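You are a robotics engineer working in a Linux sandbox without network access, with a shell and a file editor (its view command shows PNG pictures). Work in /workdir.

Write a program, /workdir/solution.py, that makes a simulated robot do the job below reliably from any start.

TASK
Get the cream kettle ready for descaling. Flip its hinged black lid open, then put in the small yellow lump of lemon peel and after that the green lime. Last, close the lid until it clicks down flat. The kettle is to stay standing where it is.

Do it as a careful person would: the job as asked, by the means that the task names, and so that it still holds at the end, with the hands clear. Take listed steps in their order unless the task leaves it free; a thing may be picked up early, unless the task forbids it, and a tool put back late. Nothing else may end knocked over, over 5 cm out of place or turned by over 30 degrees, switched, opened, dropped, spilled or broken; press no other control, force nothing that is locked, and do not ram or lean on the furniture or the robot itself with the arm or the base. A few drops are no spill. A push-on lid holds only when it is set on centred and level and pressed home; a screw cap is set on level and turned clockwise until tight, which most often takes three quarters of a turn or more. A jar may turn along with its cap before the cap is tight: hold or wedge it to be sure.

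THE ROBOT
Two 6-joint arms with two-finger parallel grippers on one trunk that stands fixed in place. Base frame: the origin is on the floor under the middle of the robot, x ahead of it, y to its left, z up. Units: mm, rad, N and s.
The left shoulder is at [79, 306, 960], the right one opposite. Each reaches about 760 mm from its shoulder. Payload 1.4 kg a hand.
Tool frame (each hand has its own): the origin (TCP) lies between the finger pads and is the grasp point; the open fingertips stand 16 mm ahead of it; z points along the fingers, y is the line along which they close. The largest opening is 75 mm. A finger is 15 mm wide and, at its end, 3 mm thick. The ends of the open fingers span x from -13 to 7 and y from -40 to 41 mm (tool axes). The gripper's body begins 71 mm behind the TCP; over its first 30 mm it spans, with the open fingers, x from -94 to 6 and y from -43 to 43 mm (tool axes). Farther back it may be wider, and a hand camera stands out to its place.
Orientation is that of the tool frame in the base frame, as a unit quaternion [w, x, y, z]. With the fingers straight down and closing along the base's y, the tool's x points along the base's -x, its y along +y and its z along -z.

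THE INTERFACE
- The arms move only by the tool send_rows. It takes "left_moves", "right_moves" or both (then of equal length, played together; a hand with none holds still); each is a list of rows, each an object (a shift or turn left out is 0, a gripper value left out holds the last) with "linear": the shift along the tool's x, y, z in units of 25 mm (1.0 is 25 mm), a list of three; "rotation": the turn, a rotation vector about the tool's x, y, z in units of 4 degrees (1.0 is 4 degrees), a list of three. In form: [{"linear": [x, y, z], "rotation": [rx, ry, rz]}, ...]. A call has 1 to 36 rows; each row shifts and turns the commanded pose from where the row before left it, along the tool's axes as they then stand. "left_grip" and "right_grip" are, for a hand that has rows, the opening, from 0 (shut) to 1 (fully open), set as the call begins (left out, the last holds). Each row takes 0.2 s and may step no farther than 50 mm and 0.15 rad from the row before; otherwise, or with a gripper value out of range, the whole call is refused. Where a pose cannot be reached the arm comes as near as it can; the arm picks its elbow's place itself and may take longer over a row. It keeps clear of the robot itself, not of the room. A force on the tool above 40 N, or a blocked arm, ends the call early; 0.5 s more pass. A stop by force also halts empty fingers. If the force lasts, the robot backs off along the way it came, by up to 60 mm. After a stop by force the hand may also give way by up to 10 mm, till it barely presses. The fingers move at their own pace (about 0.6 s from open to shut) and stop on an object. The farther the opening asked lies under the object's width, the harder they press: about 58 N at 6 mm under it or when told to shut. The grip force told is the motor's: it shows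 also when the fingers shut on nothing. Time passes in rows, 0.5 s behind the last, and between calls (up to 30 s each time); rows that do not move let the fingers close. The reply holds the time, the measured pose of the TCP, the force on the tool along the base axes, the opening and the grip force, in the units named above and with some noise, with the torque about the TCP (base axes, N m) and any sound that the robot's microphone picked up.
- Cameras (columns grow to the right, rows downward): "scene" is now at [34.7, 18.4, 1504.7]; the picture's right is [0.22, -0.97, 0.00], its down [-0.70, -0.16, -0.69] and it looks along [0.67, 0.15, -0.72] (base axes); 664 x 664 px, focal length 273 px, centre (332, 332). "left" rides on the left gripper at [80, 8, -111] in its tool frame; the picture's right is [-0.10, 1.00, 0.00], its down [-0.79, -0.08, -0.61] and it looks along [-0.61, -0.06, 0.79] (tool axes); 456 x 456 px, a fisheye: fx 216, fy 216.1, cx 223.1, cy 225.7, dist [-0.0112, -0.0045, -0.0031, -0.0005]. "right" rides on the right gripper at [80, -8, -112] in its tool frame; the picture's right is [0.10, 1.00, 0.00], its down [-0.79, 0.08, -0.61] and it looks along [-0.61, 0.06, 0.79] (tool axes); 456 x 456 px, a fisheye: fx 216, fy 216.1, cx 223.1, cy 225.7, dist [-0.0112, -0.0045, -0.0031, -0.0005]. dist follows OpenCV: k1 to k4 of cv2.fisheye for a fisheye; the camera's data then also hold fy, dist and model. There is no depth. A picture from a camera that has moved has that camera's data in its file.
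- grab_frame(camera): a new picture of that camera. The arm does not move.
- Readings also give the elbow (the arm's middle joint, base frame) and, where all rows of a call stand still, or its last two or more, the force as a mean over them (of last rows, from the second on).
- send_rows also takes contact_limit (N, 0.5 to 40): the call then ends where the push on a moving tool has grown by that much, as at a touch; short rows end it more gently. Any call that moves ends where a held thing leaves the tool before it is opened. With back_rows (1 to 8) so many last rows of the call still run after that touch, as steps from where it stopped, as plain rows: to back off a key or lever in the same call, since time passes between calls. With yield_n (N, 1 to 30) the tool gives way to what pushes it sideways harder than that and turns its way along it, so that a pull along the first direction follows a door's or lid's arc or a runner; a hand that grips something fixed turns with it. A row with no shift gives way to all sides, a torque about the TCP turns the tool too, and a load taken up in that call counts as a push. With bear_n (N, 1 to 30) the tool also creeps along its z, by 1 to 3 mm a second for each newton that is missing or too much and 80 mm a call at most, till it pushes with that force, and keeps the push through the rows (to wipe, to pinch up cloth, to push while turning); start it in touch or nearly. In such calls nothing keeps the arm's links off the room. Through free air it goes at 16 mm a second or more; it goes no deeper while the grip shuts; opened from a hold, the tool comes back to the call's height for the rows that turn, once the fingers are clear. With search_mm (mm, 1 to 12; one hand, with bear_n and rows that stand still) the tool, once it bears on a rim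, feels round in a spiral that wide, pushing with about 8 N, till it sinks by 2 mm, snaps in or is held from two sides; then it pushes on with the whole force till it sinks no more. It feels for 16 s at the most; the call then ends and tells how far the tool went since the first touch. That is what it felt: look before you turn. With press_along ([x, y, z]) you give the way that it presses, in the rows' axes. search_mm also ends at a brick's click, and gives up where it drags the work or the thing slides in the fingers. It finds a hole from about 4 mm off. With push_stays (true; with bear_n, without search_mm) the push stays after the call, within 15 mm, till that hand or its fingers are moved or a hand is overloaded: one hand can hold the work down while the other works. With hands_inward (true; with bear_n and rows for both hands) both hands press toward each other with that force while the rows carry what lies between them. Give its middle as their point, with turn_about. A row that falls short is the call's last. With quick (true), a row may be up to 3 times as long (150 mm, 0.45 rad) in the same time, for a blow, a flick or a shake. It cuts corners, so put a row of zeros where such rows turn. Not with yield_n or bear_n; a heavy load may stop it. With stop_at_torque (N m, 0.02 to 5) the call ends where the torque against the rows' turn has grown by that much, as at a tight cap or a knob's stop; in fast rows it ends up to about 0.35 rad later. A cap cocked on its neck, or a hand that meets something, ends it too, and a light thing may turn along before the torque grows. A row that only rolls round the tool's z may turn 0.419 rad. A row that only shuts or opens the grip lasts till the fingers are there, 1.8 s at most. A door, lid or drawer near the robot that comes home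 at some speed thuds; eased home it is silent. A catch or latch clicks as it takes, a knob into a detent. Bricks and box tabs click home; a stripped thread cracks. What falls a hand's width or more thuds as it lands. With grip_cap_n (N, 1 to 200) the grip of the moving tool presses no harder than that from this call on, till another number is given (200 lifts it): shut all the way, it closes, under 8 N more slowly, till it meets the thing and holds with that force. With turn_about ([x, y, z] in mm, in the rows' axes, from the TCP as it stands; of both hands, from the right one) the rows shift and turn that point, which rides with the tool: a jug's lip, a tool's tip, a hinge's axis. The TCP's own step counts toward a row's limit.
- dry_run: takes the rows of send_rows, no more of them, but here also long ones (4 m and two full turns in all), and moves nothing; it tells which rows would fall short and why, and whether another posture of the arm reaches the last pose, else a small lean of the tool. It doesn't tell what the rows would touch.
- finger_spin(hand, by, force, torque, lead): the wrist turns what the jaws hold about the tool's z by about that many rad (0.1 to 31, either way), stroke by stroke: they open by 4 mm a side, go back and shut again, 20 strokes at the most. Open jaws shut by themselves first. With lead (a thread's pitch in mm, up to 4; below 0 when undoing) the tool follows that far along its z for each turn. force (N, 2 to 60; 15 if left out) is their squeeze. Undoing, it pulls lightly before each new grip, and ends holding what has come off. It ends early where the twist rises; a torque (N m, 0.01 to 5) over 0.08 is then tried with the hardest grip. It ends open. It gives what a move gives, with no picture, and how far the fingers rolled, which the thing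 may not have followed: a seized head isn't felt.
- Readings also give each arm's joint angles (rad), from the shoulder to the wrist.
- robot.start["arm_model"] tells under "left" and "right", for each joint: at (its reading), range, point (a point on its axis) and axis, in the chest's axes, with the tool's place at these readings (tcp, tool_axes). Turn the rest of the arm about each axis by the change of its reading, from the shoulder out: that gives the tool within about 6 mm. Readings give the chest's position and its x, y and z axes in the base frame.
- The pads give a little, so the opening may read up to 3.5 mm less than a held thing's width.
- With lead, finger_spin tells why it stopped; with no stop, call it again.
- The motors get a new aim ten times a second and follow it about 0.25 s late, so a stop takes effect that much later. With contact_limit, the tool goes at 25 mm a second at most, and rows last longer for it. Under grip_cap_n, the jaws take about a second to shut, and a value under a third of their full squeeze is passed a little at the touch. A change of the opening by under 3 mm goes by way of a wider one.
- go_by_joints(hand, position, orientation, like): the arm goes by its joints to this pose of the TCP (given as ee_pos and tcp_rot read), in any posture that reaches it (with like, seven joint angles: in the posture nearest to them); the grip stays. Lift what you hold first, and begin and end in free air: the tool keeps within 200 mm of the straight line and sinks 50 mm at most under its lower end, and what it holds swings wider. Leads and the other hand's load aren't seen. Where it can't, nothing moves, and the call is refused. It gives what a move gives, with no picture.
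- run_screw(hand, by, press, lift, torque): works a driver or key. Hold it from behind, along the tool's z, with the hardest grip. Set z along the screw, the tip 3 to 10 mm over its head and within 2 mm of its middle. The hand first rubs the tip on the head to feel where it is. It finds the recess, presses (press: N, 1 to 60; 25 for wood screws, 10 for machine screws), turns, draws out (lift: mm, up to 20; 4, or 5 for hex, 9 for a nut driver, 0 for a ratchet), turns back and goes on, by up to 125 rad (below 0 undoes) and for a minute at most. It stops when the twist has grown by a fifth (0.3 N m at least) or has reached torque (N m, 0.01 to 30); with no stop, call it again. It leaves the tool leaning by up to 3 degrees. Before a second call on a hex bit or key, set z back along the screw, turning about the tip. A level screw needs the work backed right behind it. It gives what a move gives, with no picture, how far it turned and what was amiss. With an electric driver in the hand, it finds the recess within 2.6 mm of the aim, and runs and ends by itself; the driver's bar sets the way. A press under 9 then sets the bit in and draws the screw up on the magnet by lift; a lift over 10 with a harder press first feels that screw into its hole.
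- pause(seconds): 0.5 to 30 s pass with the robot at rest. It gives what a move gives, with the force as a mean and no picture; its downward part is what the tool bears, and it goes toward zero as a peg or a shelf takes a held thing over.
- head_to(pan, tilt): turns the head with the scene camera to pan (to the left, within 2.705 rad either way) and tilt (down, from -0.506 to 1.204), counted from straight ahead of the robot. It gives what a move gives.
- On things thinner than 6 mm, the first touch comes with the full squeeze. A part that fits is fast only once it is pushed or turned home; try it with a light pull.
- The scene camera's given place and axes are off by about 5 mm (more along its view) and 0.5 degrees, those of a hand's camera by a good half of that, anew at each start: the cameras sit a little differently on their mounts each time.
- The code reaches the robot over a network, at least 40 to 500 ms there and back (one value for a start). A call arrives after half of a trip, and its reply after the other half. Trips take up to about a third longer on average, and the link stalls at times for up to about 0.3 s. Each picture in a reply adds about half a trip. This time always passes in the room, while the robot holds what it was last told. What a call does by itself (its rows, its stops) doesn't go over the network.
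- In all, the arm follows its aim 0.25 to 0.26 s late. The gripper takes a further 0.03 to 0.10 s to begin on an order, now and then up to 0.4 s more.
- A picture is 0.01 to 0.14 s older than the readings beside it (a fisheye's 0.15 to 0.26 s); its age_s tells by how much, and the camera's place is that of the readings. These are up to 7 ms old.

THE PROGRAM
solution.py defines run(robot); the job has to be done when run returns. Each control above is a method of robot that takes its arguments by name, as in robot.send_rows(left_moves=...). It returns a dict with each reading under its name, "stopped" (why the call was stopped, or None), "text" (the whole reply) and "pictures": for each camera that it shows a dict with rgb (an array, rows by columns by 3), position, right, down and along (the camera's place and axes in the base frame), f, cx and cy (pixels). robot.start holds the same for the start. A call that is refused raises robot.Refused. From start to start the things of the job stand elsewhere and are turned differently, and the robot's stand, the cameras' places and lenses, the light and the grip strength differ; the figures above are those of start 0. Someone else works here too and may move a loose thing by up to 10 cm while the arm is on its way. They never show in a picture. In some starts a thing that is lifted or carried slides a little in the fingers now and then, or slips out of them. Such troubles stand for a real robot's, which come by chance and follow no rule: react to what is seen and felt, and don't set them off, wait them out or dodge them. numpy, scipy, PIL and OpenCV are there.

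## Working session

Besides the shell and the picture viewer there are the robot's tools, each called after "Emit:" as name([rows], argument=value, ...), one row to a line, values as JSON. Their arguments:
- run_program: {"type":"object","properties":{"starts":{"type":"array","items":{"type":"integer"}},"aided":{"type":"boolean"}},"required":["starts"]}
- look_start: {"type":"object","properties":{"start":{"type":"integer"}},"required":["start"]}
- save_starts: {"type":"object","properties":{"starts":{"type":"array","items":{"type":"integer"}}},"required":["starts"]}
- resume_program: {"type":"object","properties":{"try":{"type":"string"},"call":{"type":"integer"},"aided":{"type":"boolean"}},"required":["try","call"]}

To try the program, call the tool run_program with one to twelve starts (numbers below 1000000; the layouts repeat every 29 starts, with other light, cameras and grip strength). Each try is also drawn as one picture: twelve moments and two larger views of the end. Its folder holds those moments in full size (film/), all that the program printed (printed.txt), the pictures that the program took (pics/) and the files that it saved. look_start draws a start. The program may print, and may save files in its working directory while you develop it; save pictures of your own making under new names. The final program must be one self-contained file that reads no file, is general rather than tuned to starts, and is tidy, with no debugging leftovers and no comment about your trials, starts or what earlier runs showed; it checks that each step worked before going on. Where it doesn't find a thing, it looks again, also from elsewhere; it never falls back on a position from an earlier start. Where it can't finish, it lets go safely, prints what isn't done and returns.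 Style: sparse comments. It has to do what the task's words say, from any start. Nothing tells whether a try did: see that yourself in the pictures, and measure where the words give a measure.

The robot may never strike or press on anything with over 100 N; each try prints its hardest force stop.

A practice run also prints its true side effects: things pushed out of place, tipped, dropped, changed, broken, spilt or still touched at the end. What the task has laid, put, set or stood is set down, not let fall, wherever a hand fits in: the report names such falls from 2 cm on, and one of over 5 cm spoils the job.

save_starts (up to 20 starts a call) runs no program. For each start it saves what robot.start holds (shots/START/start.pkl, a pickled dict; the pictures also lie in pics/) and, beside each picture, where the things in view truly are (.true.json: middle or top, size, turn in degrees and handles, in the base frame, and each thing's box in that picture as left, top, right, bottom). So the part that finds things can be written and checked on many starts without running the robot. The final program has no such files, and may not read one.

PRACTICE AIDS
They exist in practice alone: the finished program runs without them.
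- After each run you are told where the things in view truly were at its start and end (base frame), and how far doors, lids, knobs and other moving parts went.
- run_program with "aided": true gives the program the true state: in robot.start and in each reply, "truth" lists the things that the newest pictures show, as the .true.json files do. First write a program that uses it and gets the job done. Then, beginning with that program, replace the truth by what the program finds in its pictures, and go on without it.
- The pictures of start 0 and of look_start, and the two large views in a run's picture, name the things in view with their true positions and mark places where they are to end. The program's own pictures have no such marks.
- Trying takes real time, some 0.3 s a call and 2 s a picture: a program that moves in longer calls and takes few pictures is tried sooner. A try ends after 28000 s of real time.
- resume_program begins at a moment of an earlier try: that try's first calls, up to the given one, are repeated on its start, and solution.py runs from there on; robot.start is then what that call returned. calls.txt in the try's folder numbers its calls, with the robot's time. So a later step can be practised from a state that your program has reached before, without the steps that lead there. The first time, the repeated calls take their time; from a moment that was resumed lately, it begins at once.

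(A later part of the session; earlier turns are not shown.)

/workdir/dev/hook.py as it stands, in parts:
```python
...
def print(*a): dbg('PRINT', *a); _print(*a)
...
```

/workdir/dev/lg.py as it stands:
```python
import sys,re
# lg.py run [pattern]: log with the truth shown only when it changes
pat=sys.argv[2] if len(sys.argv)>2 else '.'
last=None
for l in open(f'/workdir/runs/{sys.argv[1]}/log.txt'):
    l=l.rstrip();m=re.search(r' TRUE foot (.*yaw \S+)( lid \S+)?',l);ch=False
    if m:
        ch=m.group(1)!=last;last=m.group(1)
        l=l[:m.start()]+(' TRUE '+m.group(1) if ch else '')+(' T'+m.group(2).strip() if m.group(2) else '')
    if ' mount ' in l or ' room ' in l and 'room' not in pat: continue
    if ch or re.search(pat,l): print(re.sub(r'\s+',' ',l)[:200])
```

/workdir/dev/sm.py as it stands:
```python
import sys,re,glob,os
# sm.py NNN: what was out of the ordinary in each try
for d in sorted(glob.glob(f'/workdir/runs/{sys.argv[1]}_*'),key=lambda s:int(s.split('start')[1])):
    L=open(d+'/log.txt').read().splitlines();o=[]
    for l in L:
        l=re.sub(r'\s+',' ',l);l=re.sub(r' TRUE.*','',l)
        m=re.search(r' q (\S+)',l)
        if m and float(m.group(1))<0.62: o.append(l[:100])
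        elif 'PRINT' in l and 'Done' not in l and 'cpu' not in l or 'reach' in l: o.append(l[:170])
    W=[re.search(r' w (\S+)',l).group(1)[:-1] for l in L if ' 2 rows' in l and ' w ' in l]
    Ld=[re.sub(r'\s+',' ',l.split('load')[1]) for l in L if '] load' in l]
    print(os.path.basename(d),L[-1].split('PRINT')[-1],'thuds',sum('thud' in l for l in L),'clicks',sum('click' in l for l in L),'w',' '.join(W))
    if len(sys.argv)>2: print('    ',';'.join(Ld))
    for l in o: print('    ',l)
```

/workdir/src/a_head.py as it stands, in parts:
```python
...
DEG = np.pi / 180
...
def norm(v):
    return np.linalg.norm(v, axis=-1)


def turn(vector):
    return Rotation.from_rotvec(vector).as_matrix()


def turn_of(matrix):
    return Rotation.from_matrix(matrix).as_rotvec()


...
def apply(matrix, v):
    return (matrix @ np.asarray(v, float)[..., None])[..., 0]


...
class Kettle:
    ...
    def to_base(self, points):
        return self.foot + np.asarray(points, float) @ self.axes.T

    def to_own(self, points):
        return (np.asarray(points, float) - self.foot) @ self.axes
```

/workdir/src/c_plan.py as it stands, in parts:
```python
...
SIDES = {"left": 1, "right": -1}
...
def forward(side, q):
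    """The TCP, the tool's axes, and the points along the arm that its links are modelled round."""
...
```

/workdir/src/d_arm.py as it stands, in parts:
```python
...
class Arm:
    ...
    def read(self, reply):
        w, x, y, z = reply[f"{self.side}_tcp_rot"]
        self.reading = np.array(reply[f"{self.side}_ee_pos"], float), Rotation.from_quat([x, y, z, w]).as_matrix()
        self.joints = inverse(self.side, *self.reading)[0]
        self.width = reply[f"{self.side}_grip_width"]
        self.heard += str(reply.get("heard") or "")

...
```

Emit:
run_program(starts=[5,8,27,93,98,99,101,103,104,106,107,108], aided=true)

```text
start 5: the program ran to its end; ended at 208 s after 84 calls; force stops 0; side effects: none; picture: runs/028_start5/film.png
truly, at the start (base frame, mm): kettle lid middle [460.0, -118.0, 1113.0], turned to -0.0 degrees (shut 0.0, open 82.0); lemon peel middle [579.0, 57.0, 925.0], turned 164.0 degrees; kettle middle [488.0, -120.0, 1012.0], turned -4.0 degrees; lime middle [553.0, -383.0, 937.0], turned -6.0 degrees; carrot end middle [350.0, -370.0, 925.0], turned 0.0 degrees; kettle switch middle [505.0, -218.0, 936.0], turned to -0.0 degrees (shut 0.0, open 14.0); top snack drawer middle [535.0, 65.0, 746.0], slid to 0.0 (shut 0.0, open 475.0)
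truly, at the end (base frame, mm): kettle lid middle [460.0, -118.0, 1113.0], turned to -0.0 degrees (shut 0.0, open 82.0); lemon peel middle [480.0, -164.0, 953.0], turned 154.0 degrees; kettle middle [488.0, -120.0, 1012.0], turned -5.0 degrees; carrot end middle [350.0, -370.0, 925.0], turned 0.0 degrees; kettle switch middle [505.0, -218.0, 936.0], turned to 0.0 degrees (shut 0.0, open 14.0)
truly, parts that move: kettle lid turns from 0 (shut) to 82 (open) degrees: -0 at the start, -0 to 81.9 on the way, -0 at the end; kettle switch turns from 0 (shut) to 14 (open) degrees: -0 at the start, -0 to -0 on the way, 0 at the end; top snack drawer slides from 0 (shut) to 475 (open) mm: 0 at the start, 0 to 0 on the way, 0 at the end; salad spinner crank turns from 0 (shut) to 360 (open) degrees: 0 at the start, 0 to 0 on the way, 0 at the end; salad spinner lid turns from 0 (shut) to 100 (open) degrees: -0 at the start, -0 to -0 on the way, -0 at the end; spinner basket turns from 0 (shut) to 360 (open) degrees: 0 at the start, 0 to 0 on the way, 0 at the end; middle snack drawer slides from 0 (shut) to 475 (open) mm: 0 at the start, 0 to 0 on the way, 0 at the end
Done: the lemon peel and the lime are in the kettle, and its lid is shut.
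cpu 20 calls 84 time 207.2

start 8: the program ran to its end; ended at 272 s after 126 calls; force stops 0; side effects: none; picture: runs/028_start8/film.png
truly, at the start (base frame, mm): kettle lid middle [620.0, 55.0, 1113.0], turned to -0.0 degrees (shut 0.0, open 82.0); lemon peel middle [546.0, 286.0, 925.0], turned -80.0 degrees; kettle middle [596.0, 41.0, 1012.0], turned -150.0 degrees; lime middle [689.0, -277.0, 937.0], turned -72.0 degrees; carrot end middle [560.0, -242.0, 925.0], turned 0.0 degrees; kettle switch middle [527.0, 114.0, 936.0], turned to -0.0 degrees (shut 0.0, open 14.0); top snack drawer middle [685.0, 115.0, 746.0], slid to 0.0 (shut 0.0, open 475.0)
truly, at the end (base frame, mm): kettle lid middle [620.0, 54.0, 1113.0], turned to -0.0 degrees (shut 0.0, open 82.0); kettle middle [595.0, 41.0, 1012.0], turned -151.0 degrees; carrot end middle [560.0, -242.0, 925.0], turned 0.0 degrees
truly, parts that move: kettle lid turns from 0 (shut) to 82 (open) degrees: -0 at the start, -0 to 82 on the way, -0 at the end; kettle switch turns from 0 (shut) to 14 (open) degrees: -0 at the start, -0 to -0 on the way, 0 at the end; top snack drawer slides from 0 (shut) to 475 (open) mm: 0 at the start, 0 to 0 on the way, 0 at the end; salad spinner crank turns from 0 (shut) to 360 (open) degrees: 0 at the start, 0 to 0 on the way, 0 at the end; spinner basket turns from 0 (shut) to 360 (open) degrees: 0 at the start, 0 to 0 on the way, 0 at the end; salad spinner lid turns from 0 (shut) to 100 (open) degrees: -0 at the start, -0 to -0 on the way, -0 at the end
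Trouble: the lime is not where it was
Trouble: the right hand can't bring the lime to the kettle
Done: the lemon peel and the lime are in the kettle, and its lid is shut.
cpu 27 calls 126 time 271.1

start 27: the program ran to its end; ended at 171 s after 80 calls; force stops 0; side effects: none; picture: runs/028_start27/film.png
truly, at the start (base frame, mm): kettle lid middle [555.0, 14.0, 1113.0], turned to -0.0 degrees (shut 0.0, open 82.0); lemon peel middle [728.0, 173.0, 925.0], turned 120.0 degrees; kettle middle [571.0, 37.0, 1012.0], turned 55.0 degrees; lime middle [566.0, -240.0, 937.0], turned 174.0 degrees; carrot end middle [412.0, -168.0, 925.0], turned -45.0 degrees; kettle switch middle [664.0, 0.0, 936.0], turned to -0.0 degrees (shut 0.0, open 14.0); salad spinner middle [728.0, -432.0, 991.0], turned 135.0 degrees
truly, at the end (base frame, mm): kettle lid middle [561.0, 19.0, 1113.0], turned to -0.0 degrees (shut 0.0, open 82.0); kettle middle [581.0, 39.0, 1012.0], turned 47.0 degrees; carrot end middle [412.0, -168.0, 925.0], turned -45.0 degrees; salad spinner crank middle [729.0, -418.0, 1085.0], turned to 0.0 degrees (shut 0.0, open 360.0); salad spinner middle [728.0, -432.0, 991.0], turned 135.0 degrees; salad spinner lid middle [737.0, -423.0, 1065.0], turned to -0.0 degrees (shut 0.0, open 100.0); spinner basket middle [735.0, -424.0, 976.0], turned to 0.0 degrees (shut 0.0, open 360.0)
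truly, parts that move: kettle lid turns from 0 (shut) to 82 (open) degrees: -0 at the start, -0 to 82 on the way, -0 at the end; kettle switch turns from 0 (shut) to 14 (open) degrees: -0 at the start, -0 to -0 on the way, 0 at the end; spinner basket turns from 0 (shut) to 360 (open) degrees: 0 at the start, 0 to 0 on the way, 0 at the end; salad spinner crank turns from 0 (shut) to 360 (open) degrees: 0 at the start, 0 to 0 on the way, 0 at the end; salad spinner lid turns from 0 (shut) to 100 (open) degrees: -0 at the start, -0 to -0 on the way, -0 at the end; top snack drawer slides from 0 (shut) to 475 (open) mm: 0 at the start, 0 to 0 on the way, 0 at the end
Done: the lemon peel and the lime are in the kettle, and its lid is shut.
cpu 13 calls 80 time 170.1

start 93: the program ran to its end; ended at 152 s after 78 calls; force stops 0; side effects: none; picture: runs/028_start93/film.png
truly, at the start (base frame, mm): kettle lid middle [450.0, 54.0, 1113.0], turned to -0.0 degrees (shut 0.0, open 82.0); lemon peel middle [567.0, 307.0, 925.0], turned 130.0 degrees; kettle middle [466.0, 77.0, 1012.0], turned 57.0 degrees; lime middle [680.0, -194.0, 937.0], turned 97.0 degrees; carrot end middle [460.0, -215.0, 925.0], turned 0.0 degrees; top snack drawer middle [585.0, 165.0, 746.0], slid to 0.0 (shut 0.0, open 475.0); kettle switch middle [560.0, 45.0, 936.0], turned to -0.0 degrees (shut 0.0, open 14.0)
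truly, at the end (base frame, mm): kettle lid middle [451.0, 55.0, 1113.0], turned to -0.0 degrees (shut 0.0, open 82.0); kettle middle [466.0, 78.0, 1012.0], turned 57.0 degrees; carrot end middle [460.0, -215.0, 925.0], turned 0.0 degrees
truly, parts that move: kettle lid turns from 0 (shut) to 82 (open) degrees: -0 at the start, -0 to 81.9 on the way, -0 at the end; top snack drawer slides from 0 (shut) to 475 (open) mm: 0 at the start, 0 to 0 on the way, 0 at the end; kettle switch turns from 0 (shut) to 14 (open) degrees: -0 at the start, -0 to -0 on the way, 0 at the end; spinner basket turns from 0 (shut) to 360 (open) degrees: 0 at the start, 0 to 0 on the way, 0 at the end; salad spinner crank turns from 0 (shut) to 360 (open) degrees: 0 at the start, 0 to 0 on the way, 0 at the end; salad spinner lid turns from 0 (shut) to 100 (open) degrees: -0 at the start, -0 to -0 on the way, -0 at the end
Done: the lemon peel and the lime are in the kettle, and its lid is shut.
cpu 15 calls 78 time 151.4

start 98: the program ran to its end; ended at 198 s after 81 calls; force stops 0; side effects: none; picture: runs/028_start98/film.png
truly, at the start (base frame, mm): kettle lid middle [620.0, 64.0, 1113.0], turned to -0.0 degrees (shut 0.0, open 82.0); lemon peel middle [573.0, 249.0, 925.0], turned -82.0 degrees; kettle middle [595.0, 77.0, 1012.0], turned 154.0 degrees; lime middle [650.0, -202.0, 937.0], turned 26.0 degrees; carrot end middle [560.0, -191.0, 925.0], turned 0.0 degrees; kettle switch middle [615.0, 174.0, 936.0], turned to -0.0 degrees (shut 0.0, open 14.0); top snack drawer middle [685.0, 115.0, 746.0], slid to 0.0 (shut 0.0, open 475.0)
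truly, at the end (base frame, mm): kettle lid middle [620.0, 64.0, 1113.0], turned to -0.0 degrees (shut 0.0, open 82.0); lemon peel middle [673.0, 38.0, 953.0], turned -79.0 degrees; kettle middle [595.0, 77.0, 1012.0], turned 154.0 degrees; carrot end middle [560.0, -191.0, 925.0], turned 0.0 degrees
truly, parts that move: kettle lid turns from 0 (shut) to 82 (open) degrees: -0 at the start, -0 to 82 on the way, -0 at the end; kettle switch turns from 0 (shut) to 14 (open) degrees: -0 at the start, -0 to -0 on the way, 0 at the end; top snack drawer slides from 0 (shut) to 475 (open) mm: 0 at the start, 0 to 0 on the way, 0 at the end; salad spinner crank turns from 0 (shut) to 360 (open) degrees: 0 at the start, 0 to 0 on the way, 0 at the end; salad spinner lid turns from 0 (shut) to 100 (open) degrees: -0 at the start, -0 to -0 on the way, -0 at the end; spinner basket turns from 0 (shut) to 360 (open) degrees: 0 at the start, 0 to 0 on the way, 0 at the end
Done: the lemon peel and the lime are in the kettle, and its lid is shut.
cpu 22 calls 81 time 197.3

start 99: the simulator could not run this start; take another

start 101: the program ran to its end; ended at 224 s after 102 calls; force stops 0; side effects: none; picture: runs/028_start101/film.png
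truly, at the start (base frame, mm): kettle lid middle [434.0, 79.0, 1113.0], turned to -0.0 degrees (shut 0.0, open 82.0); lemon peel middle [378.0, 228.0, 925.0], turned -115.0 degrees; kettle middle [435.0, 51.0, 1012.0], turned -86.0 degrees; lime middle [530.0, -216.0, 937.0], turned -164.0 degrees; kettle switch middle [341.0, 20.0, 936.0], turned to -0.0 degrees (shut 0.0, open 14.0); carrot end middle [410.0, -209.0, 925.0], turned 0.0 degrees; top snack drawer middle [535.0, 115.0, 746.0], slid to 0.0 (shut 0.0, open 475.0)
truly, at the end (base frame, mm): kettle lid middle [445.0, 58.0, 1113.0], turned to -0.0 degrees (shut 0.0, open 82.0); lemon peel middle [378.0, 228.0, 925.0], turned -115.0 degrees; kettle middle [456.0, 32.0, 1012.0], turned -67.0 degrees; lime middle [530.0, -216.0, 937.0], turned -164.0 degrees; carrot end middle [410.0, -209.0, 925.0], turned 0.0 degrees
truly, parts that move: kettle lid turns from 0 (shut) to 82 (open) degrees: -0 at the start, -0 to 73.6 on the way, -0 at the end; kettle switch turns from 0 (shut) to 14 (open) degrees: -0 at the start, -0 to -0 on the way, 0 at the end; top snack drawer slides from 0 (shut) to 475 (open) mm: 0 at the start, 0 to 0 on the way, 0 at the end; salad spinner crank turns from 0 (shut) to 360 (open) degrees: 0 at the start, 0 to 0 on the way, 0 at the end; salad spinner lid turns from 0 (shut) to 100 (open) degrees: -0 at the start, -0 to -0 on the way, -0 at the end
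Trouble: the lid didn't stay open
Trouble: the lid didn't stay open
Trouble: the lid didn't stay open
Trouble: the lid didn't stay open
Trouble: the lid didn't stay open
Trouble: the lid didn't stay open
Trouble: the lid didn't stay open
Not done: open the lid, put in the lemon peel, put in the lime, close the lid.
cpu 14 calls 102 time 223.6

start 103: the program ran to its end; ended at 172 s after 86 calls; force stops 0; side effects: none; picture: runs/028_start103/film.png
truly, at the start (base frame, mm): kettle lid middle [464.0, -14.0, 1113.0], turned to -0.0 degrees (shut 0.0, open 82.0); lemon peel middle [485.0, 130.0, 925.0], turned -94.0 degrees; kettle middle [492.0, -18.0, 1012.0], turned -7.0 degrees; lime middle [569.0, -155.0, 937.0], turned 156.0 degrees; carrot end middle [510.0, -269.0, 925.0], turned 0.0 degrees; kettle switch middle [505.0, -116.0, 936.0], turned to -0.0 degrees (shut 0.0, open 14.0); top snack drawer middle [635.0, 65.0, 746.0], slid to 0.0 (shut 0.0, open 475.0)
truly, at the end (base frame, mm): kettle lid middle [464.0, -14.0, 1113.0], turned to -0.0 degrees (shut 0.0, open 82.0); lemon peel middle [513.0, -37.0, 948.0], turned 161.0 degrees; kettle middle [492.0, -18.0, 1012.0], turned -7.0 degrees; carrot end middle [510.0, -269.0, 925.0], turned 0.0 degrees; kettle switch middle [505.0, -116.0, 936.0], turned to 0.0 degrees (shut 0.0, open 14.0)
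truly, parts that move: kettle lid turns from 0 (shut) to 82 (open) degrees: -0 at the start, -0 to 81.9 on the way, -0 at the end; kettle switch turns from 0 (shut) to 14 (open) degrees: -0 at the start, -0 to -0 on the way, 0 at the end; top snack drawer slides from 0 (shut) to 475 (open) mm: 0 at the start, 0 to 0 on the way, 0 at the end; salad spinner crank turns from 0 (shut) to 360 (open) degrees: 0 at the start, 0 to 0 on the way, 0 at the end; spinner basket turns from 0 (shut) to 360 (open) degrees: 0 at the start, 0 to 0 on the way, 0 at the end; salad spinner lid turns from 0 (shut) to 100 (open) degrees: -0 at the start, -0 to -0 on the way, -0 at the end
Done: the lemon peel and the lime are in the kettle, and its lid is shut.
cpu 20 calls 86 time 171.9

start 104: the program ran to its end; ended at 183 s after 81 calls; force stops 0; side effects: none; picture: runs/028_start104/film.png
truly, at the start (base frame, mm): kettle lid middle [505.0, -152.0, 1113.0], turned to -0.0 degrees (shut 0.0, open 82.0); lemon peel middle [583.0, 158.0, 925.0], turned -145.0 degrees; kettle middle [478.0, -143.0, 1012.0], turned 161.0 degrees; lime middle [503.0, -325.0, 937.0], turned 129.0 degrees; carrot end middle [410.0, -404.0, 925.0], turned 0.0 degrees; kettle switch middle [487.0, -44.0, 936.0], turned to -0.0 degrees (shut 0.0, open 14.0); top snack drawer middle [535.0, 115.0, 746.0], slid to 0.0 (shut 0.0, open 475.0)
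truly, at the end (base frame, mm): kettle lid middle [504.0, -152.0, 1113.0], turned to -0.0 degrees (shut 0.0, open 82.0); lemon peel middle [551.0, -190.0, 953.0], turned 177.0 degrees; kettle middle [478.0, -143.0, 1012.0], turned 161.0 degrees; carrot end middle [410.0, -404.0, 925.0], turned 0.0 degrees
truly, parts that move: kettle lid turns from 0 (shut) to 82 (open) degrees: -0 at the start, -0 to 81.8 on the way, -0 at the end; kettle switch turns from 0 (shut) to 14 (open) degrees: -0 at the start, -0 to -0 on the way, 0 at the end; top snack drawer slides from 0 (shut) to 475 (open) mm: 0 at the start, 0 to 0 on the way, 0 at the end; salad spinner crank turns from 0 (shut) to 360 (open) degrees: 0 at the start, 0 to 0 on the way, 0 at the end; salad spinner lid turns from 0 (shut) to 100 (open) degrees: -0 at the start, -0 to -0 on the way, -0 at the end; spinner basket turns from 0 (shut) to 360 (open) degrees: 0 at the start, 0 to 0 on the way, 0 at the end; middle snack drawer slides from 0 (shut) to 475 (open) mm: 0 at the start, 0 to 0 on the way, 0 at the end
Done: the lemon peel and the lime are in the kettle, and its lid is shut.
cpu 29 calls 81 time 183.1

start 106: the program ran to its end; ended at 204 s after 82 calls; force stops 0; side effects: none; picture: runs/028_start106/film.png
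truly, at the start (base frame, mm): kettle lid middle [506.0, -4.0, 1113.0], turned to -0.0 degrees (shut 0.0, open 82.0); lemon peel middle [427.0, 230.0, 925.0], turned -110.0 degrees; kettle middle [479.0, 5.0, 1012.0], turned 163.0 degrees; lime middle [612.0, -195.0, 937.0], turned -105.0 degrees; carrot end middle [460.0, -248.0, 925.0], turned 0.0 degrees; kettle switch middle [484.0, 105.0, 936.0], turned to -0.0 degrees (shut 0.0, open 14.0); top snack drawer middle [585.0, 115.0, 746.0], slid to 0.0 (shut 0.0, open 475.0)
truly, at the end (base frame, mm): kettle lid middle [505.0, -3.0, 1113.0], turned to -0.0 degrees (shut 0.0, open 82.0); lemon peel middle [524.0, -57.0, 953.0], turned 177.0 degrees; kettle middle [479.0, 5.0, 1012.0], turned 163.0 degrees; carrot end middle [460.0, -248.0, 925.0], turned 0.0 degrees
truly, parts that move: kettle lid turns from 0 (shut) to 82 (open) degrees: -0 at the start, -0 to 82 on the way, -0 at the end; kettle switch turns from 0 (shut) to 14 (open) degrees: -0 at the start, -0 to -0 on the way, 0 at the end; top snack drawer slides from 0 (shut) to 475 (open) mm: 0 at the start, 0 to 0 on the way, 0 at the end; salad spinner crank turns from 0 (shut) to 360 (open) degrees: 0 at the start, 0 to 0 on the way, 0 at the end; salad spinner lid turns from 0 (shut) to 100 (open) degrees: -0 at the start, -0 to -0 on the way, -0 at the end; spinner basket turns from 0 (shut) to 360 (open) degrees: 0 at the start, 0 to 0 on the way, 0 at the end
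Done: the lemon peel and the lime are in the kettle, and its lid is shut.
cpu 30 calls 82 time 203.4

start 107: the program ran to its end; ended at 172 s after 82 calls; force stops 0; side effects: none; picture: runs/028_start107/film.png
truly, at the start (base frame, mm): kettle lid middle [489.0, -11.0, 1113.0], turned to -0.0 degrees (shut 0.0, open 82.0); lemon peel middle [476.0, 255.0, 925.0], turned -53.0 degrees; kettle middle [478.0, 15.0, 1012.0], turned 114.0 degrees; lime middle [659.0, -301.0, 937.0], turned -112.0 degrees; carrot end middle [460.0, -279.0, 925.0], turned 0.0 degrees; kettle switch middle [556.0, 76.0, 936.0], turned to -0.0 degrees (shut 0.0, open 14.0); top snack drawer middle [585.0, 65.0, 746.0], slid to 0.0 (shut 0.0, open 475.0)
truly, at the end (base frame, mm): kettle lid middle [489.0, -10.0, 1113.0], turned to -0.0 degrees (shut 0.0, open 82.0); lemon peel middle [533.0, 3.0, 953.0], turned -40.0 degrees; kettle middle [478.0, 15.0, 1012.0], turned 115.0 degrees; lime middle [444.0, -20.0, 950.0], turned -86.0 degrees; carrot end middle [460.0, -279.0, 925.0], turned 0.0 degrees
truly, parts that move: kettle lid turns from 0 (shut) to 82 (open) degrees: -0 at the start, -0 to 82 on the way, -0 at the end; kettle switch turns from 0 (shut) to 14 (open) degrees: -0 at the start, -0 to -0 on the way, 0 at the end; top snack drawer slides from 0 (shut) to 475 (open) mm: 0 at the start, 0 to 0 on the way, 0 at the end; salad spinner crank turns from 0 (shut) to 360 (open) degrees: 0 at the start, 0 to 0 on the way, 0 at the end; spinner basket turns from 0 (shut) to 360 (open) degrees: 0 at the start, 0 to 0 on the way, 0 at the end; salad spinner lid turns from 0 (shut) to 100 (open) degrees: -0 at the start, -0 to -0 on the way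, -0 at the end
Done: the lemon peel and the lime are in the kettle, and its lid is shut.
cpu 27 calls 82 time 172.0

start 108: the program ran to its end; ended at 175 s after 80 calls; force stops 0; side effects: none; picture: runs/028_start108/film.png
truly, at the start (base frame, mm): kettle lid middle [444.0, 52.0, 1113.0], turned to -0.0 degrees (shut 0.0, open 82.0); lemon peel middle [654.0, 176.0, 925.0], turned 146.0 degrees; kettle middle [469.0, 39.0, 1012.0], turned -26.0 degrees; lime middle [657.0, -236.0, 937.0], turned -27.0 degrees; carrot end middle [460.0, -201.0, 925.0], turned 0.0 degrees; kettle switch middle [449.0, -58.0, 936.0], turned to -0.0 degrees (shut 0.0, open 14.0); top snack drawer middle [585.0, 115.0, 746.0], slid to 0.0 (shut 0.0, open 475.0)
truly, at the end (base frame, mm): kettle lid middle [446.0, 51.0, 1113.0], turned to -0.0 degrees (shut 0.0, open 82.0); lemon peel middle [498.0, 56.0, 953.0], turned 74.0 degrees; kettle middle [471.0, 39.0, 1012.0], turned -24.0 degrees; lime middle [451.0, 52.0, 951.0], turned 16.0 degrees; carrot end middle [460.0, -201.0, 925.0], turned 0.0 degrees
truly, parts that move: kettle lid turns from 0 (shut) to 82 (open) degrees: -0 at the start, -0 to 81.8 on the way, -0 at the end; kettle switch turns from 0 (shut) to 14 (open) degrees: -0 at the start, -0 to -0 on the way, 0 at the end; top snack drawer slides from 0 (shut) to 475 (open) mm: 0 at the start, 0 to 0 on the way, 0 at the end; salad spinner crank turns from 0 (shut) to 360 (open) degrees: 0 at the start, 0 to 0 on the way, 0 at the end; salad spinner lid turns from 0 (shut) to 100 (open) degrees: -0 at the start, -0 to -0 on the way, -0 at the end; spinner basket turns from 0 (shut) to 360 (open) degrees: 0 at the start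, 0 to 0 on the way, 0 at the end
Done: the lemon peel and the lime are in the kettle, and its lid is shut.
cpu 15 calls 80 time 174.3
```

```bash
cd /workdir; python3 dev/lg.py 028_start101 | head -50 | cut -c1-170; python3 dev/sm.py 028 | cut -c1-200 | grep -v "didn't stay"
```

```text
[4 7s] survey q 0.90 shift [ 4.3 0.3 -4.7] turn [ 0.2 -0.2 -0.3] lid -0.3 TRUE [432.8 81.9 914. ] yaw -86 Tlid -0.0
[4 7s] open {cost=0.11 side=right hold=(1.83 0.35 0.35 1.43)} {cost=inf}
[5 16s] right 28 rows [ 385.7 85.2 1182.4] F [-1.4 -3.1 -1.6] w 52.00
[6 16s] sight right q 0.77 shift [-18.3 -2.6 16.3] turn [ 6.7 -0.7 -1.8] lid 0.0 Tlid -0.0
[7 17s] settle [ 1. 0.3 -0.8]
[8 17s] sight right q 0.79 shift [-17.7 -6.4 16.2] turn [ 6.6 -0.8 -1.5] lid 0.0 Tlid -0.0
[9 19s] settle [ 1.3 1.1 -2.2]
[10 20s] settle [-0.3 -0.2 -0.1]
[11 23s] right 2 rows [ 422.3 98.5 1155.2] F [-1.1 -0.3 0.5] w 23.10
[12 29s] swing 81.00 [ 5. -3.5 -6. ]
[13 30s] right 2 rows [ 428. 13.4 1210.8] F [-0.7 1.2 2. ] w 52.00 click
[16 38s] survey q 0.89 shift [ 4.7 0.3 -4.5] turn [ 0.2 -0.2 0.6] lid -0.5 TRUE [433.8 79.8 914. ] yaw -84 Tlid -0.0
[16 38s] PRINT Trouble: the lid didn't stay open
[17 38s] survey q 0.90 shift [ 3. -2. -2.2] turn [ 0.2 -0.1 -1. ] lid 0.1 Tlid -0.0
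[17 38s] open {cost=0.12 side=right hold=(1.83 0.35 0.35 1.43)} {cost=inf}
[18 46s] right 28 rows [ 369. 75.1 1201.4] F [-0.3 -1.7 0.7] w 52.00
[19 46s] sight right q 0.75 shift [-19.8 -3.8 16.2] turn [ 6.4 -0.5 -1.6] lid 0.0 Tlid -0.0
[20 48s] settle [1.9 1.1 1.6]
[21 48s] sight right q 0.80 shift [-18.4 -6.5 16.5] turn [ 6.5 -0.8 -1.5] lid 0.0 Tlid -0.0
[22 49s] settle [ 1.4 -0.5 0.5]
[23 50s] settle [-1.1 -2.5 -0.9]
[24 51s] settle [-0.4 1.3 4.6]
[25 52s] settle [ 0.1 0.6 -0.1]
[26 55s] right 2 rows [ 420.9 95.8 1160.3] F [ 0.8 1.2 -0.2] w 23.10
[27 62s] swing 81.00 [ 6.2 -0.6 -5.9]
[28 63s] right 2 rows [ 427.4 4.6 1213.2] F [-0.3 1.2 2.2] w 51.90 click
[31 70s] survey q 0.91 shift [ 2.4 -0.8 -2.1] turn [ 0.1 -0.1 -0.3] lid 0.1 TRUE [434.8 78.8 914. ] yaw -84 Tlid -0.0
[31 70s] PRINT Trouble: the lid didn't stay open
[32 70s] survey q 0.90 shift [ 5.1 -0. -4.7] turn [ 0.1 -0.2 -1.1] lid -0.4 Tlid -0.0
[32 70s] open {cost=0.11 side=right hold=(1.83 0.35 0.35 1.43)} {cost=inf}
[33 78s] right 28 rows [ 368.4 73.5 1196.3] F [-1.6 -6.3 -5.6] w 51.90
[34 78s] sight right q 0.78 shift [-19.4 -3.7 16.5] turn [ 6.4 -0.7 -1.6] lid 0.0 Tlid -0.0
[35 79s] settle [ 0.4 2.1 -0.4]
[36 79s] sight right q 0.79 shift [-17.2 -6.7 16.9] turn [ 6.4 -0.9 -1.5] lid 0.0 Tlid -0.0
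[37 81s] settle [ 1.1 2.4 -1.2]
[38 82s] settle [ 0.4 -1.1 1.1]
[39 83s] settle [-1.7 -0.5 -0.9]
[40 84s] settle [ 1.3 -0.2 2.8]
[41 87s] right 2 rows [ 419.6 95.6 1153.8] F [ 0. -1.7 0.2] w 23.20
[42 93s] swing 81.00 [ 2.4 -0.3 -4.5]
[43 94s] right 2 rows [ 426.9 12.2 1212.5] F [-1.7 -1.5 1.5] w 52.00 click
[46 102s] survey q 0.91 shift [ 3. -0.3 -2.3] turn [ 0.1 -0.1 -0.5] lid 0.1 TRUE [436.2 76.6 914. ] yaw -81 Tlid -0.0
[46 102s] PRINT Trouble: the lid didn't stay open
[47 102s] survey q 0.91 shift [ 2. -0. -2.3] turn [ 0.1 -0.1 1. ] lid 0.0 Tlid -0.0
[47 102s] open {cost=0.11 side=right hold=(1.83 0.35 0.35 1.43)} {cost=inf}
[48 109s] right 28 rows [ 374. 69.4 1196.9] F [-1. -2.6 -2.2] w 52.00
[49 109s] sight right q 0.77 shift [-20.3 -4.2 16.8] turn [ 6.2 -0.6 -1.5] lid 0.0 Tlid -0.0
[50 111s] settle [1.5 0.3 0.9]
[51 111s] sight right q 0.79 shift [-19.2 -6.8 17. ] turn [ 6.5 -1. -1.5] lid 0.0 Tlid -0.0
[52 113s] settle [ 1.4 -0.2 0. ]
028_start5  cpu 20 calls 84 time 207.20 thuds 2 clicks 1 w 23.3 52.2 29.7 40.6 44.5 55.4
028_start8  cpu 27 calls 126 time 271.10 thuds 2 clicks 1 w 23.1 51.8 30.3 41.1 53.0 75.0 54.1 74.9 50.9 61.9 23.1 52.0
     [45 100s] PRINT Trouble: the lime is not where it was
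     [62 131s] PRINT Trouble: the right hand can't bring the lime to the kettle
028_start27  cpu 13 calls 80 time 170.10 thuds 1 clicks 1 w 23.2 51.9 29.5 40.7 44.2 55.1 23.0 52.1
028_start93  cpu 15 calls 78 time 151.40 thuds 2 clicks 1 w 23.3 51.9 30.4 40.9 51.0 61.9 23.2 52.2
028_start98  cpu 22 calls 81 time 197.30 thuds 2 clicks 1 w 23.2 52.2 29.9 40.7 44.9 55.4 23.0 52.3
028_start101  cpu 14 calls 102 time 223.60 thuds 0 clicks 7 w 23.1 52.0 23.1 51.9 23.2 52.0 23.1 51.8 23.1 51.6 23.1 51.5 23.5 51.6
     [102 224s] PRINT Not done: open the lid, put in the lemon peel, put in the lime, close the lid.
028_start103  cpu 20 calls 86 time 171.90 thuds 2 clicks 1 w 23.3 52.0 30.0 40.9 46.0 57.1
028_start104  cpu 29 calls 81 time 183.10 thuds 2 clicks 1 w 22.8 52.1 30.0 40.9 44.4 55.6 23.2 52.0
     [34 79s] sight left q 0.60 shift [1.3 8.3 1.7] turn [-0.1 -0.4 1.4] lid 83.7
028_start106  cpu 30 calls 82 time 203.40 thuds 2 clicks 1 w 23.0 52.2 29.8 40.8 44.3 55.2 23.3 52.0
028_start107  cpu 27 calls 82 time 172.00 thuds 2 clicks 1 w 23.1 51.9 29.8 41.0 50.7 61.4 22.9 52.1
     [77 164s] right 2 rows [ 508.6 -36.7 1118.2] F [-0.2 0.6 0.4] w 52.10 (right hand out of reach, approached as far as the arm can)
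028_start108  cpu 15 calls 80 time 174.30 thuds 2 clicks 1 w 23.4 52.1 29.5 40.8 44.6 55.4 23.1 52.0
```

```bash
cd /workdir; cat > dev/t_offs.py <<'E'
exec(open('/workdir/dev/lib.py').read())
D=[]
for d in sorted(glob.glob('/workdir/runs/02[2-8]_*')):
    if not os.path.exists(d+'/fits.pkl') or d[-12:-8].strip('/') in('025','027'): continue
    try: F=pickle.load(open(d+'/fits.pkl','rb'));J=pickle.load(open(d+'/joints.pkl','rb'))
    except Exception as e: continue
    for f in F:
        if not f['tag'].startswith('sight') or f['quality']<0.7 or 'kettle' not in f['truth']: continue
        side=f['tag'].split()[1];j=[r for r in J if r[1]==side and r[0]<=f['call']][-1]
        k=f['truth']['kettle'];y=k['yaw']*DEG;Kt=Kettle(np.array(k['centre'])-[31*np.cos(y),31*np.sin(y),98],y);K=Kettle(*f['kettle'])
        x=f['x'];p,A=j[6];pt=p-turn(-x[3:6])@x[:3];At=turn(-x[3:6])@A
        pt=Kt.to_base(K.to_own(pt));At=Kt.axes@K.axes.T@At
        D.append((os.path.basename(d),side,j[3],np.concatenate([pt-p,turn_of(At@A.T)]),f['call']))
def jac(side,q):
    p,A,_=forward(side,q);P,B,_=forward(side,q+1e-5*np.eye(6))
    return np.hstack([P-p,turn_of(B@A.T)]).T/1e-5
G={}
for r in D: G.setdefault((r[0],r[1]),[]).append(r)
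print(len(D),len(G))
from scipy.optimize import minimize
Js={id(r):jac(r[1],r[2]) for r in D}
def nll(v):
    s=np.exp(v);t=0
    for g in G.values():
        Jm=np.vstack([Js[id(r)] for r in g]);e=np.concatenate([r[3] for r in g]);n=len(g)
        Q=np.array([r[2] for r in g]);near=np.exp(-np.sum((Q[:,None]-Q)**2,-1)/0.3)
        C=Jm@np.diag(s[:6]**2)@Jm.T+np.kron(np.ones((n,n)),np.diag([s[6]**2]*3+[1e-6]*3))+np.kron(near,np.diag([s[7]**2]*3+[s[8]**2]*3))+np.kron(np.eye(n),np.diag([s[9]**2]*3+[s[10]**2]*3))
        t+=e@np.linalg.solve(C,e)+np.linalg.slogdet(C)[1]
    return t/2
r=minimize(nll,np.log([.01,.01,.01,.03,.03,.03,3,2,.01,1,.005]),method='L-BFGS-B');s=np.exp(r.x)
print('joint sd deg',np.round(s[:6]/DEG,2),'shift',s[6],'pose-dep',s[7],s[8]/DEG,'noise',s[9],s[10]/DEG)
print('mean joint offs',{sd:np.round(np.mean([np.linalg.solve(Js[id(r)],r[3]) for r in D if r[1]==sd],0)/DEG,2) for sd in SIDES})
E0=[];E1=[];E2=[]
for g in G.values():
    for a in g:
        for b in g:
            if a[4]<b[4] and np.abs(a[2]-b[2]).max()>0.6:
                Ja,Jb=Js[id(a)],Js[id(b)];S=np.diag(s[:6]**2);N=np.diag([7.**2]*3+[.012**2]*3)
                dq=S@Ja.T@np.linalg.solve(Ja@S@Ja.T+N,a[3])
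                E0.append(b[3]);E1.append(b[3]-a[3]);E2.append(b[3]-a[3]-(Jb-Ja)@dq)
for n,E in(('zero',E0),('const',E1),('joint',E2)):
    E=np.array(E);print(n,len(E),np.sqrt((E**2).mean(0))*[1,1,1,57,57,57],'p95',np.percentile(norm(E[:,:3]),95).round(1))
E
OMP_NUM_THREADS=1 python3 dev/t_offs.py
```

```text
210 47
joint sd deg [0.3 0.4 0.  2.3 1.1 1.8] shift 6.011027200758533 pose-dep 2.0402391655082663 0.5500733507892154 noise 0.7741854637070081 0.18404811186223216
mean joint offs {'left': array([-0.2,  0.1, -0.2,  1. ,  0.8, -0.1]), 'right': array([ 0.2, -0.2,  0.2,  0.6, -0.3, -0.6])}
zero 242 [9.4 4.6 8.8 2.  2.4 1. ] p95 27.4
const 242 [5.7 4.7 4.6 1.6 1.  1. ] p95 16.5
joint 242 [4.5 3.9 3.  0.9 0.7 0.9] p95 12.0
```

```bash
cd /workdir; cat > dev/t_offs2.py <<'E'
src=open('/workdir/dev/t_offs.py').read();exec(src[:src.index('from scipy.optimize')])
from scipy.optimize import minimize
def grav(side,q):
    # gravity torque of the hand about each joint, by a mass near the gripper body
    def h(q):
        p,A,L=forward(side,q);return (p+apply(A,[-40,0,-100]))[...,2]
    return -(h(q+1e-5*np.eye(6))-h(q))/1e-5
def design(r):
    Jm=jac(r[1],r[2]);A=forward(r[1],r[2])[1];g=grav(r[1],r[2])
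    return np.hstack([Jm,np.vstack([np.eye(3),np.zeros((3,3))]),np.vstack([A,np.zeros((3,3))]),(Jm[:,3:]*np.tanh(g[3:]/8)),Jm[:,1:4]*g[1:4]/300])
X={id(r):design(r) for r in D}
idx=[0,1,2,3,4,5,6,6,6,7,7,7,8,8,8,9,9,9]
def nll(v):
    s=np.exp(v);t=0
    for g in G.values():
        Jm=np.vstack([X[id(r)] for r in g]);e=np.concatenate([r[3] for r in g]);n=len(g)
        Q=np.array([r[2] for r in g]);near=np.exp(-np.sum((Q[:,None]-Q)**2,-1)/0.3)
        C=Jm@np.diag(s[idx]**2)@Jm.T+np.kron(near,np.diag([s[10]**2]*3+[s[11]**2]*3))+np.kron(np.eye(n),np.diag([s[12]**2]*3+[s[13]**2]*3))
        t+=e@np.linalg.solve(C,e)+np.linalg.slogdet(C)[1]
    return t/2
r=minimize(nll,np.log([.01,.01,.01,.03,.03,.03,3,3,.01,.01,2,.01,1,.005]),method='L-BFGS-B');s=np.exp(r.x)
np.set_printoptions(precision=2)
print('joints',s[:6]/DEG,'base shift',s[6],'tool shift',s[7],'backlash',s[8]/DEG,'sag',s[9]/DEG,'pose',s[10],s[11]/DEG,'noise',s[12],s[13]/DEG)
A=np.vstack([X[id(r)]*np.array([1,1,1,200,200,200])[:,None] for r in D]);b=np.concatenate([r[3]*[1,1,1,200,200,200] for r in D])
m=np.linalg.solve(A.T@A/100+np.diag(s[idx]**-2.),A.T@b/100);print('common part',m[:6]/DEG,m[6:12],m[12:]/DEG)
E={k:[] for k in('const','full','wrist','hubturn')}
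for g in G.values():
    for a in g:
        for b in g:
            if a[4]<b[4] and np.abs(a[2]-b[2]).max()>0.6:
                Ja,Jb=X[id(a)],X[id(b)];S=np.diag(s[idx]**2);N=np.diag([5.**2]*3+[.008**2]*3)
                E['const'].append(b[3]-a[3]);E['full'].append(b[3]-a[3]-(Jb-Ja)@S@Ja.T@np.linalg.solve(Ja@S@Ja.T+N,a[3]))
                W=Ja[3:,3:6];dq=np.linalg.solve(W.T@W+0.05*np.eye(3),W.T@a[3][3:]);E['wrist'].append(b[3]-a[3]-(Jb-Ja)[:,3:6]@dq)
for n,e in E.items():
    if e: e=np.array(e);print(n,len(e),np.sqrt((e**2).mean(0))*[1,1,1,57,57,57],'p95',np.percentile(norm(e[:,:3]),95).round(1))
E
OMP_NUM_THREADS=1 python3 dev/t_offs2.py
```

```text
210 47
joints [0.38 0.45 0.   2.27 1.09 1.83] base shift 5.584257214872989 tool shift 1.953734188001274 backlash 0.1660537680818768 sag 0.0008336506124632902 pose 1.7796491023237464 0.5433258337959582 noise 0.837761002671446 0.18577082349006202
common part [ 0.02  0.18  0.    0.75  0.3  -0.27] [-0.53 -0.43  0.2  -0.87 -0.21 -0.7 ] [0.   0.05 0.01 0.   0.   0.  ]
const 242 [5.69 4.72 4.63 1.62 0.98 0.97] p95 16.5
full 242 [4.5  3.82 2.85 0.96 0.68 0.86] p95 11.7
wrist 242 [4.34 3.6  2.89 0.98 0.71 0.87] p95 11.2
```

```bash
cd /workdir; python3 - <<'E'
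import pickle,numpy as np
np.set_printoptions(precision=2,suppress=True,linewidth=200)
J=pickle.load(open('runs/028_start107/joints.pkl','rb'))
for c,s,qc,qr,qa,cmd,rd,F in J:
    if 72<c<80: print(c,s,qc,qa[[0,1,3,4,5,6]],rd[0]-cmd[0])
E
python3 dev/lg.py 028_start107 'close|swing' | tail -5; grep -n 'error' src/*.py | cut -c1-170
python3 - <<'E'
import pickle
d=pickle.load(open('/workdir/shots/0/start.pkl','rb'))['arm_model']
for s in d:
    x=d[s]
    if isinstance(x,dict): print(s,[j['range'] for j in x['joints']] if 'joints' in x else list(x))
E
```

```text
73 right [ 0.95  0.43  1.1   0.53 -0.72 -1.25] [ 0.95  0.43  1.09  0.53  2.29 -1.24] [-1.34  0.26  3.76]
74 right [ 0.95  0.42  1.09  0.51 -0.74 -1.25] [ 0.95  0.43  1.09  0.52  2.3  -1.25] [ 1.18  1.05 -4.61]
75 right [ 0.95  0.42  1.09  0.51 -0.74 -1.25] [ 0.95  0.43  1.09  0.52  2.3  -1.25] [ 0.88  1.25 -4.61]
76 right [ 0.46  0.15  1.53  0.23  0.2  -0.1 ] [ 0.47  0.17  1.52  0.27  1.36 -0.1 ] [ -4.02   7.47 -14.61]
77 right [ 0.46  0.15  1.53  0.23  0.2  -0.1 ] [ 0.47  0.17  1.52  0.27  1.36 -0.1 ] [ -4.52   8.57 -14.81]
78 right [ 0.43 -0.01  1.58  0.41  0.25 -0.12] [ 0.4   0.01  1.5   0.47  1.3  -0.13] [ 6.84 -6.21 11.71]
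[6 10s] survey q 0.90 shift [-1.6 -2. 3.6] turn [-0. 0.1 0.5] lid 3.9 TRUE [490.6 -13.3 914. ] yaw 114 Tlid -0.0
[16 34s] swing 81.00 [ -3.7 6.7 -14. ]
[20 45s] survey q 0.90 shift [1.4 1.4 1.3] turn [ 0.1 0.1 -0.7] lid 81.9 TRUE [491.1 -13.1 914. ] yaw 115 Tlid 82.0
[66 137s] close {cost=0.28 side=right hold=(4.97 0.26 0.26 1.43)} {cost=inf}
[76 162s] swing 0.00 [ 3.9 -6.5 13.2]
src/c_plan.py:125:        """The joint angles that truly bring the hand there, as far as its error is known, and their slack."""
src/c_plan.py:126:        return inverse(side, p - self.arms[side].error[:3], axes)
src/c_plan.py:130:        return centres + self.arms[side].error[:3], radii
src/d_arm.py:22:    """Takes true poses, and allows for the error of its readings and for its lag behind the command."""
src/d_arm.py:26:        self.error, self.lead, self.lag = np.zeros(6), np.zeros(6), np.zeros(6)
src/d_arm.py:43:        return moved(*self.reading, self.error)
src/d_arm.py:47:        return self.pose[0] + (centres - self.reading[0]) @ turn(self.error[3:]).T, radii
src/d_arm.py:66:                picture.hide(self.reading[0] + (centres - self.pose[0]) @ turn(self.error[3:]), radii + 3)
src/d_arm.py:105:            places, turned = moved(p, axes, -self.error * [1, 1, 1, share, share, share])
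src/d_arm.py:151:            self.travel(*moved(p, axes, self.error))
src/e_job.py:24:        """Asks for a new plan where the arm's error, known by now, spoils this one. Later tries make do."""
src/e_job.py:31:            arm.error = arm.error * 0.4
src/e_job.py:58:        x = [*(-turn(-arm.error[3:]) @ arm.error[:3]), *-arm.error[3:], 0]
src/e_job.py:68:            arm.error = np.zeros(6)
src/e_job.py:70:        arm.error = np.concatenate([-turn(-fit.x[3:6]) @ fit.x[:3], -fit.x[3:6]])
src/e_job.py:75:        expected = thing.centre - arm.error[:3]
src/e_job.py:109:            picture.position, picture.axes = (arm.pose[0] + turn(arm.error[3:]) @ (picture.position - arm.reading[0]),
src/e_job.py:110:                                              turn(arm.error[3:]) @ picture.axes)
src/e_job.py:270:        arm.error[:3] -= self.sight_fruit(arm, thing, 25)
src/e_job.py:274:        arm.error[:3] -= self.sight_fruit(arm, thing, 25)
src/e_job.py:289:        arm.error[:3] -= self.sight_fruit(arm, thing, 25)
src/e_job.py:332:            arm.error[:3] -= self.sight_fruit(arm, thing, 55 if self.tries else 32)
left ['at', 'range', 'point', 'axis', 'slides', 'tcp', 'tool_axes']
right ['at', 'range', 'point', 'axis', 'slides', 'tcp', 'tool_axes']
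```

```bash
cd /workdir; python3 - <<'E'
import pickle,numpy as np,glob,re
np.set_printoptions(precision=0,suppress=True,linewidth=200)
for d in sorted(glob.glob('runs/02[468]_*'),key=lambda s:int(s.split('start')[1])):
    try: J=pickle.load(open(d+'/joints.pkl','rb'))
    except: continue
    L=open(d+'/log.txt').read()
    sw=[re.sub(r'\s+',' ',m) for m in re.findall(r'swing \S+ (\[.*\])',L)][:2]
    o=[]
    for s in('left','right'):
        dq=np.array([r[3]-r[2] for r in J if r[1]==s])*1000
        o.append(np.percentile(np.abs(dq),80,axis=0))
    print(d[5:],*o,*sw)
J=pickle.load(open('runs/028_start107/joints.pkl','rb'))
for c,s,qc,qr,qa,cmd,rd,F in J:
    if s=='right' and (c<20 or c>66): print(c,(qc*100),'dq',(qr-qc)*1000,rd[0]-cmd[0],F)
E
```

```text
024_start5 [ 6. 14. 12. 12.  8.  6.] [ 6. 11. 11. 16.  9.  8.] [3.4 0.1 0.5]
028_start5 [ 5. 12. 14.  9.  5.  7.] [ 5. 15.  9. 16.  7.  9.] [ 3.4 -0.1 -0.4]
024_start8 [ 4. 14. 13. 12.  6.  8.] [ 5. 88. 61. 65.  8.  8.] [-0.6 0.1 0.4]
028_start8 [ 4. 12. 11. 12.  9.  7.] [ 4. 17. 13. 10.  5.  7.] [-2.3 -1.1 0.3] [ 1.6 1.2 -0.1]
024_start10 [ 4. 12. 10. 12.  4.  5.] [ 4. 16. 13. 21.  9. 10.] [-1.9 -0.2 2.7] [ 4.6 2.1 -2.3]
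024_start13 [ 5. 15. 18. 12.  8.  8.] [ 5. 10.  7. 11.  3.  3.] [ 1.1 -1.7 -2.4] [-2. 0.8 -0.9]
024_start15 [ 4. 17. 16. 13.  4.  5.] [ 5. 15. 14. 13.  9.  8.] [-0.6 -1.7 3.6] [ 7. 4.4 -3.4]
026_start18 [ 4. 21. 18. 19.  8.  8.] [ 5. 21. 26. 18.  6.  7.] [0.3 1.7 3.4] [ 3.1 -1.7 -1.8]
024_start22 [ 5. 18. 20. 14.  6.  6.] [ 5. 17. 16. 19. 10.  7.] [-0.8 0.7 4.7]
024_start23 [ 6. 16. 11. 13. 10.  7.] [ 4. 16. 16. 12.  7.  7.] [-2.5 -0.4 2.1] [2.9 1.3 1.9]
024_start25 [ 4. 17. 19. 12.  7.  5.] [ 7. 11. 11. 16.  8. 10.] [-3.8 -0.7 3.3] [ 5.9 -1.7 -0.5]
028_start27 [ 5. 16. 11. 14.  7.  6.] [ 3. 15. 11. 18.  6.  5.] [-1.2 -2.8 3.7] [-8.3 4. -6.6]
024_start27 [  7.  85. 133.  69.  10.   7.] [ 6.  8. 13.  4.  1.  5.] [ 1. -2.7 6. ]
026_start27 [ 5. 13. 11. 10.  8.  6.] [ 5. 14. 15.  8.  9.  8.] [-0.9 -3.1 3.9]
028_start93 [ 5.  9.  8. 13.  7.  7.] [ 4. 12. 13. 28.  6.  5.] [2.3 1.9 1.1] [-1.7 -3.2 -1.3]
028_start98 [ 6. 13. 12.  9.  7.  5.] [ 5. 14. 11. 14.  8.  7.] [ 0.4 1.3 -2.9] [ 4.3 0.4 -0.6]
028_start101 [ 3.  9.  4.  5.  3. 10.] [ 4. 16. 13. 12. 10.  7.] [ 5. -3.5 -6. ] [ 6.2 -0.6 -5.9]
028_start103 [ 7. 13. 11. 12. 11.  7.] [ 4. 11. 14. 16. 10.  7.] [0.6 1. 3.6]
028_start104 [ 4. 17. 12. 15.  9.  7.] [ 9. 15. 13. 13. 10.  7.] [-1.8 1.2 -0.3] [ 1.5 -0.5 -0.3]
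028_start106 [ 5. 13. 13. 10.  7.  5.] [ 7. 13. 17. 17. 10.  9.] [-1. 3.6 -2.2] [-0.2 -2.5 2.6]
028_start107 [ 4. 14. 12. 11.  7.  6.] [ 6. 14. 14. 18.  7.  6.] [ -3.7 6.7 -14. ] [ 3.9 -6.5 13.2]
028_start108 [ 4. 15. 14. 20.  8.  4.] [ 8. 16. 15. 15.  9.  9.] [ 2.4 4.7 -0.6] [-5.3 -5.2 -1.1]
3 [-27.   5. 175. 135.  -0. -28.] dq [ 0. 16. -0.  2.  0. -2.] [ 0.  0. -3.] [-2.  1. -2.]
5 [-70. -11. 159. 109.   0.   1.] dq [ 2.  9.  9.  5. -4. -9.] [-2.  1. -6.] [-0.  1. -2.]
7 [ 47. -13. 172.  25.  21.  -6.] dq [ -5.  -2. -12.  10.   3.   2.] [ 0. -2.  4.] [ 0. -2.  2.]
9 [ 47.   7. 162.  22.  19.  -8.] dq [ 2. -9. 16.  6.  2.  7.] [-4. -0. -4.] [-3. -2. -2.]
11 [ 47.  14. 159.  17.  20.  -7.] dq [ 0. -7.  2. 24. -2. -5.] [-4. -2. -3.] [-3. -2. -3.]
12 [ 47.  14. 161.  15.  19.  -6.] dq [  4.  -8. -10.  13.   3.  -1.] [-3.  1.  6.] [-1.  1.  2.]
13 [ 47.  14. 161.  18.  19.  -8.] dq [  1.  -9.  -0. -13.   7.   4.] [-1.  2.  7.] [1. 0. 2.]
14 [ 47.  15. 159.  19.  19.  -6.] dq [ 3. -8. 10. -4.  3. -6.] [-2.  1.  0.] [-8. -4. -5.]
15 [ 47.  15. 159.  19.  19.  -6.] dq [ 1. -7.  2. -0. 10.  2.] [-3.  1.  2.] [-2. -1. -0.]
16 [  96.   44.  111.   53.  -74. -117.] dq [-12. -20. -14. -14.  -3.  -5.] [ 3. -8. 18.] [ 0. -4.  0.]
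17 [  96.   44.  111.   53.  -74. -117.] dq [ -7.  -6. -16.   8.  -1.  -1.] [ 2. -4.  8.] [ 0. -3. -1.]
18 [ 109.   35.  109.   69.  -86. -106.] dq [ -4.   6.  18. -10.   9.  -7.] [ 2.  2. -8.] [ 2.  0. -3.]
19 [-70.  -9. 161. 111.   0.   1.] dq [  7.  -6. -10.  -3.  -5.  -4.] [2. 0. 5.] [3. 0. 4.]
67 [ 110.   37.  108.   66.  -83. -109.] dq [ -7. -12.  -5.   1.  11.   0.] [ 1. -3.  6.] [-0. -0.  1.]
69 [  99.   39.  111.   56.  -76. -123.] dq [  1.  -3. -18.  17.  -1.   6.] [-2. -1.  6.] [1. 2. 3.]
71 [  95.   43.  108.   52.  -72. -125.] dq [ 4. -8. -0. 12.  0.  5.] [-3. -1.  2.] [-3. -3. -1.]
72 [  95.   44.  109.   52.  -74. -125.] dq [  5.  -7. -15.   9.   3.   2.] [-3.  1.  7.] [0. 2. 2.]
73 [  95.   43.  110.   53.  -72. -125.] dq [  3.  -0. -13.  10.  -2.   4.] [-1.  0.  4.] [-1.  0.  0.]
74 [  95.   42.  109.   51.  -74. -125.] dq [-1. 11. -8. 14.  4.  6.] [ 1.  1. -5.] [ 0. -0. -2.]
75 [  95.   42.  109.   51.  -74. -125.] dq [-1.  9. -5. 11.  3.  4.] [ 1.  1. -5.] [ 1.  1. -0.]
76 [ 46.  15. 153.  23.  20. -10.] dq [12. 22. -6. 30. 12.  4.] [ -4.   7. -15.] [4. 4. 2.]
77 [ 46.  15. 153.  23.  20. -10.] dq [ 16.  25. -11.  37.   9.   1.] [ -5.   9. -15.] [-0.  1.  0.]
78 [ 43.  -1. 158.  41.  25. -12.] dq [-25.  29. -79.  55.  22.  -7.] [ 7. -6. 12.] [ 2.  2. -0.]
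80 [-70.  -9. 161. 111.  -0.   1.] dq [  -7.   49. -114.   55.   11.  -11.] [ 7. -7. 17.] [-0.  1. -1.]
```

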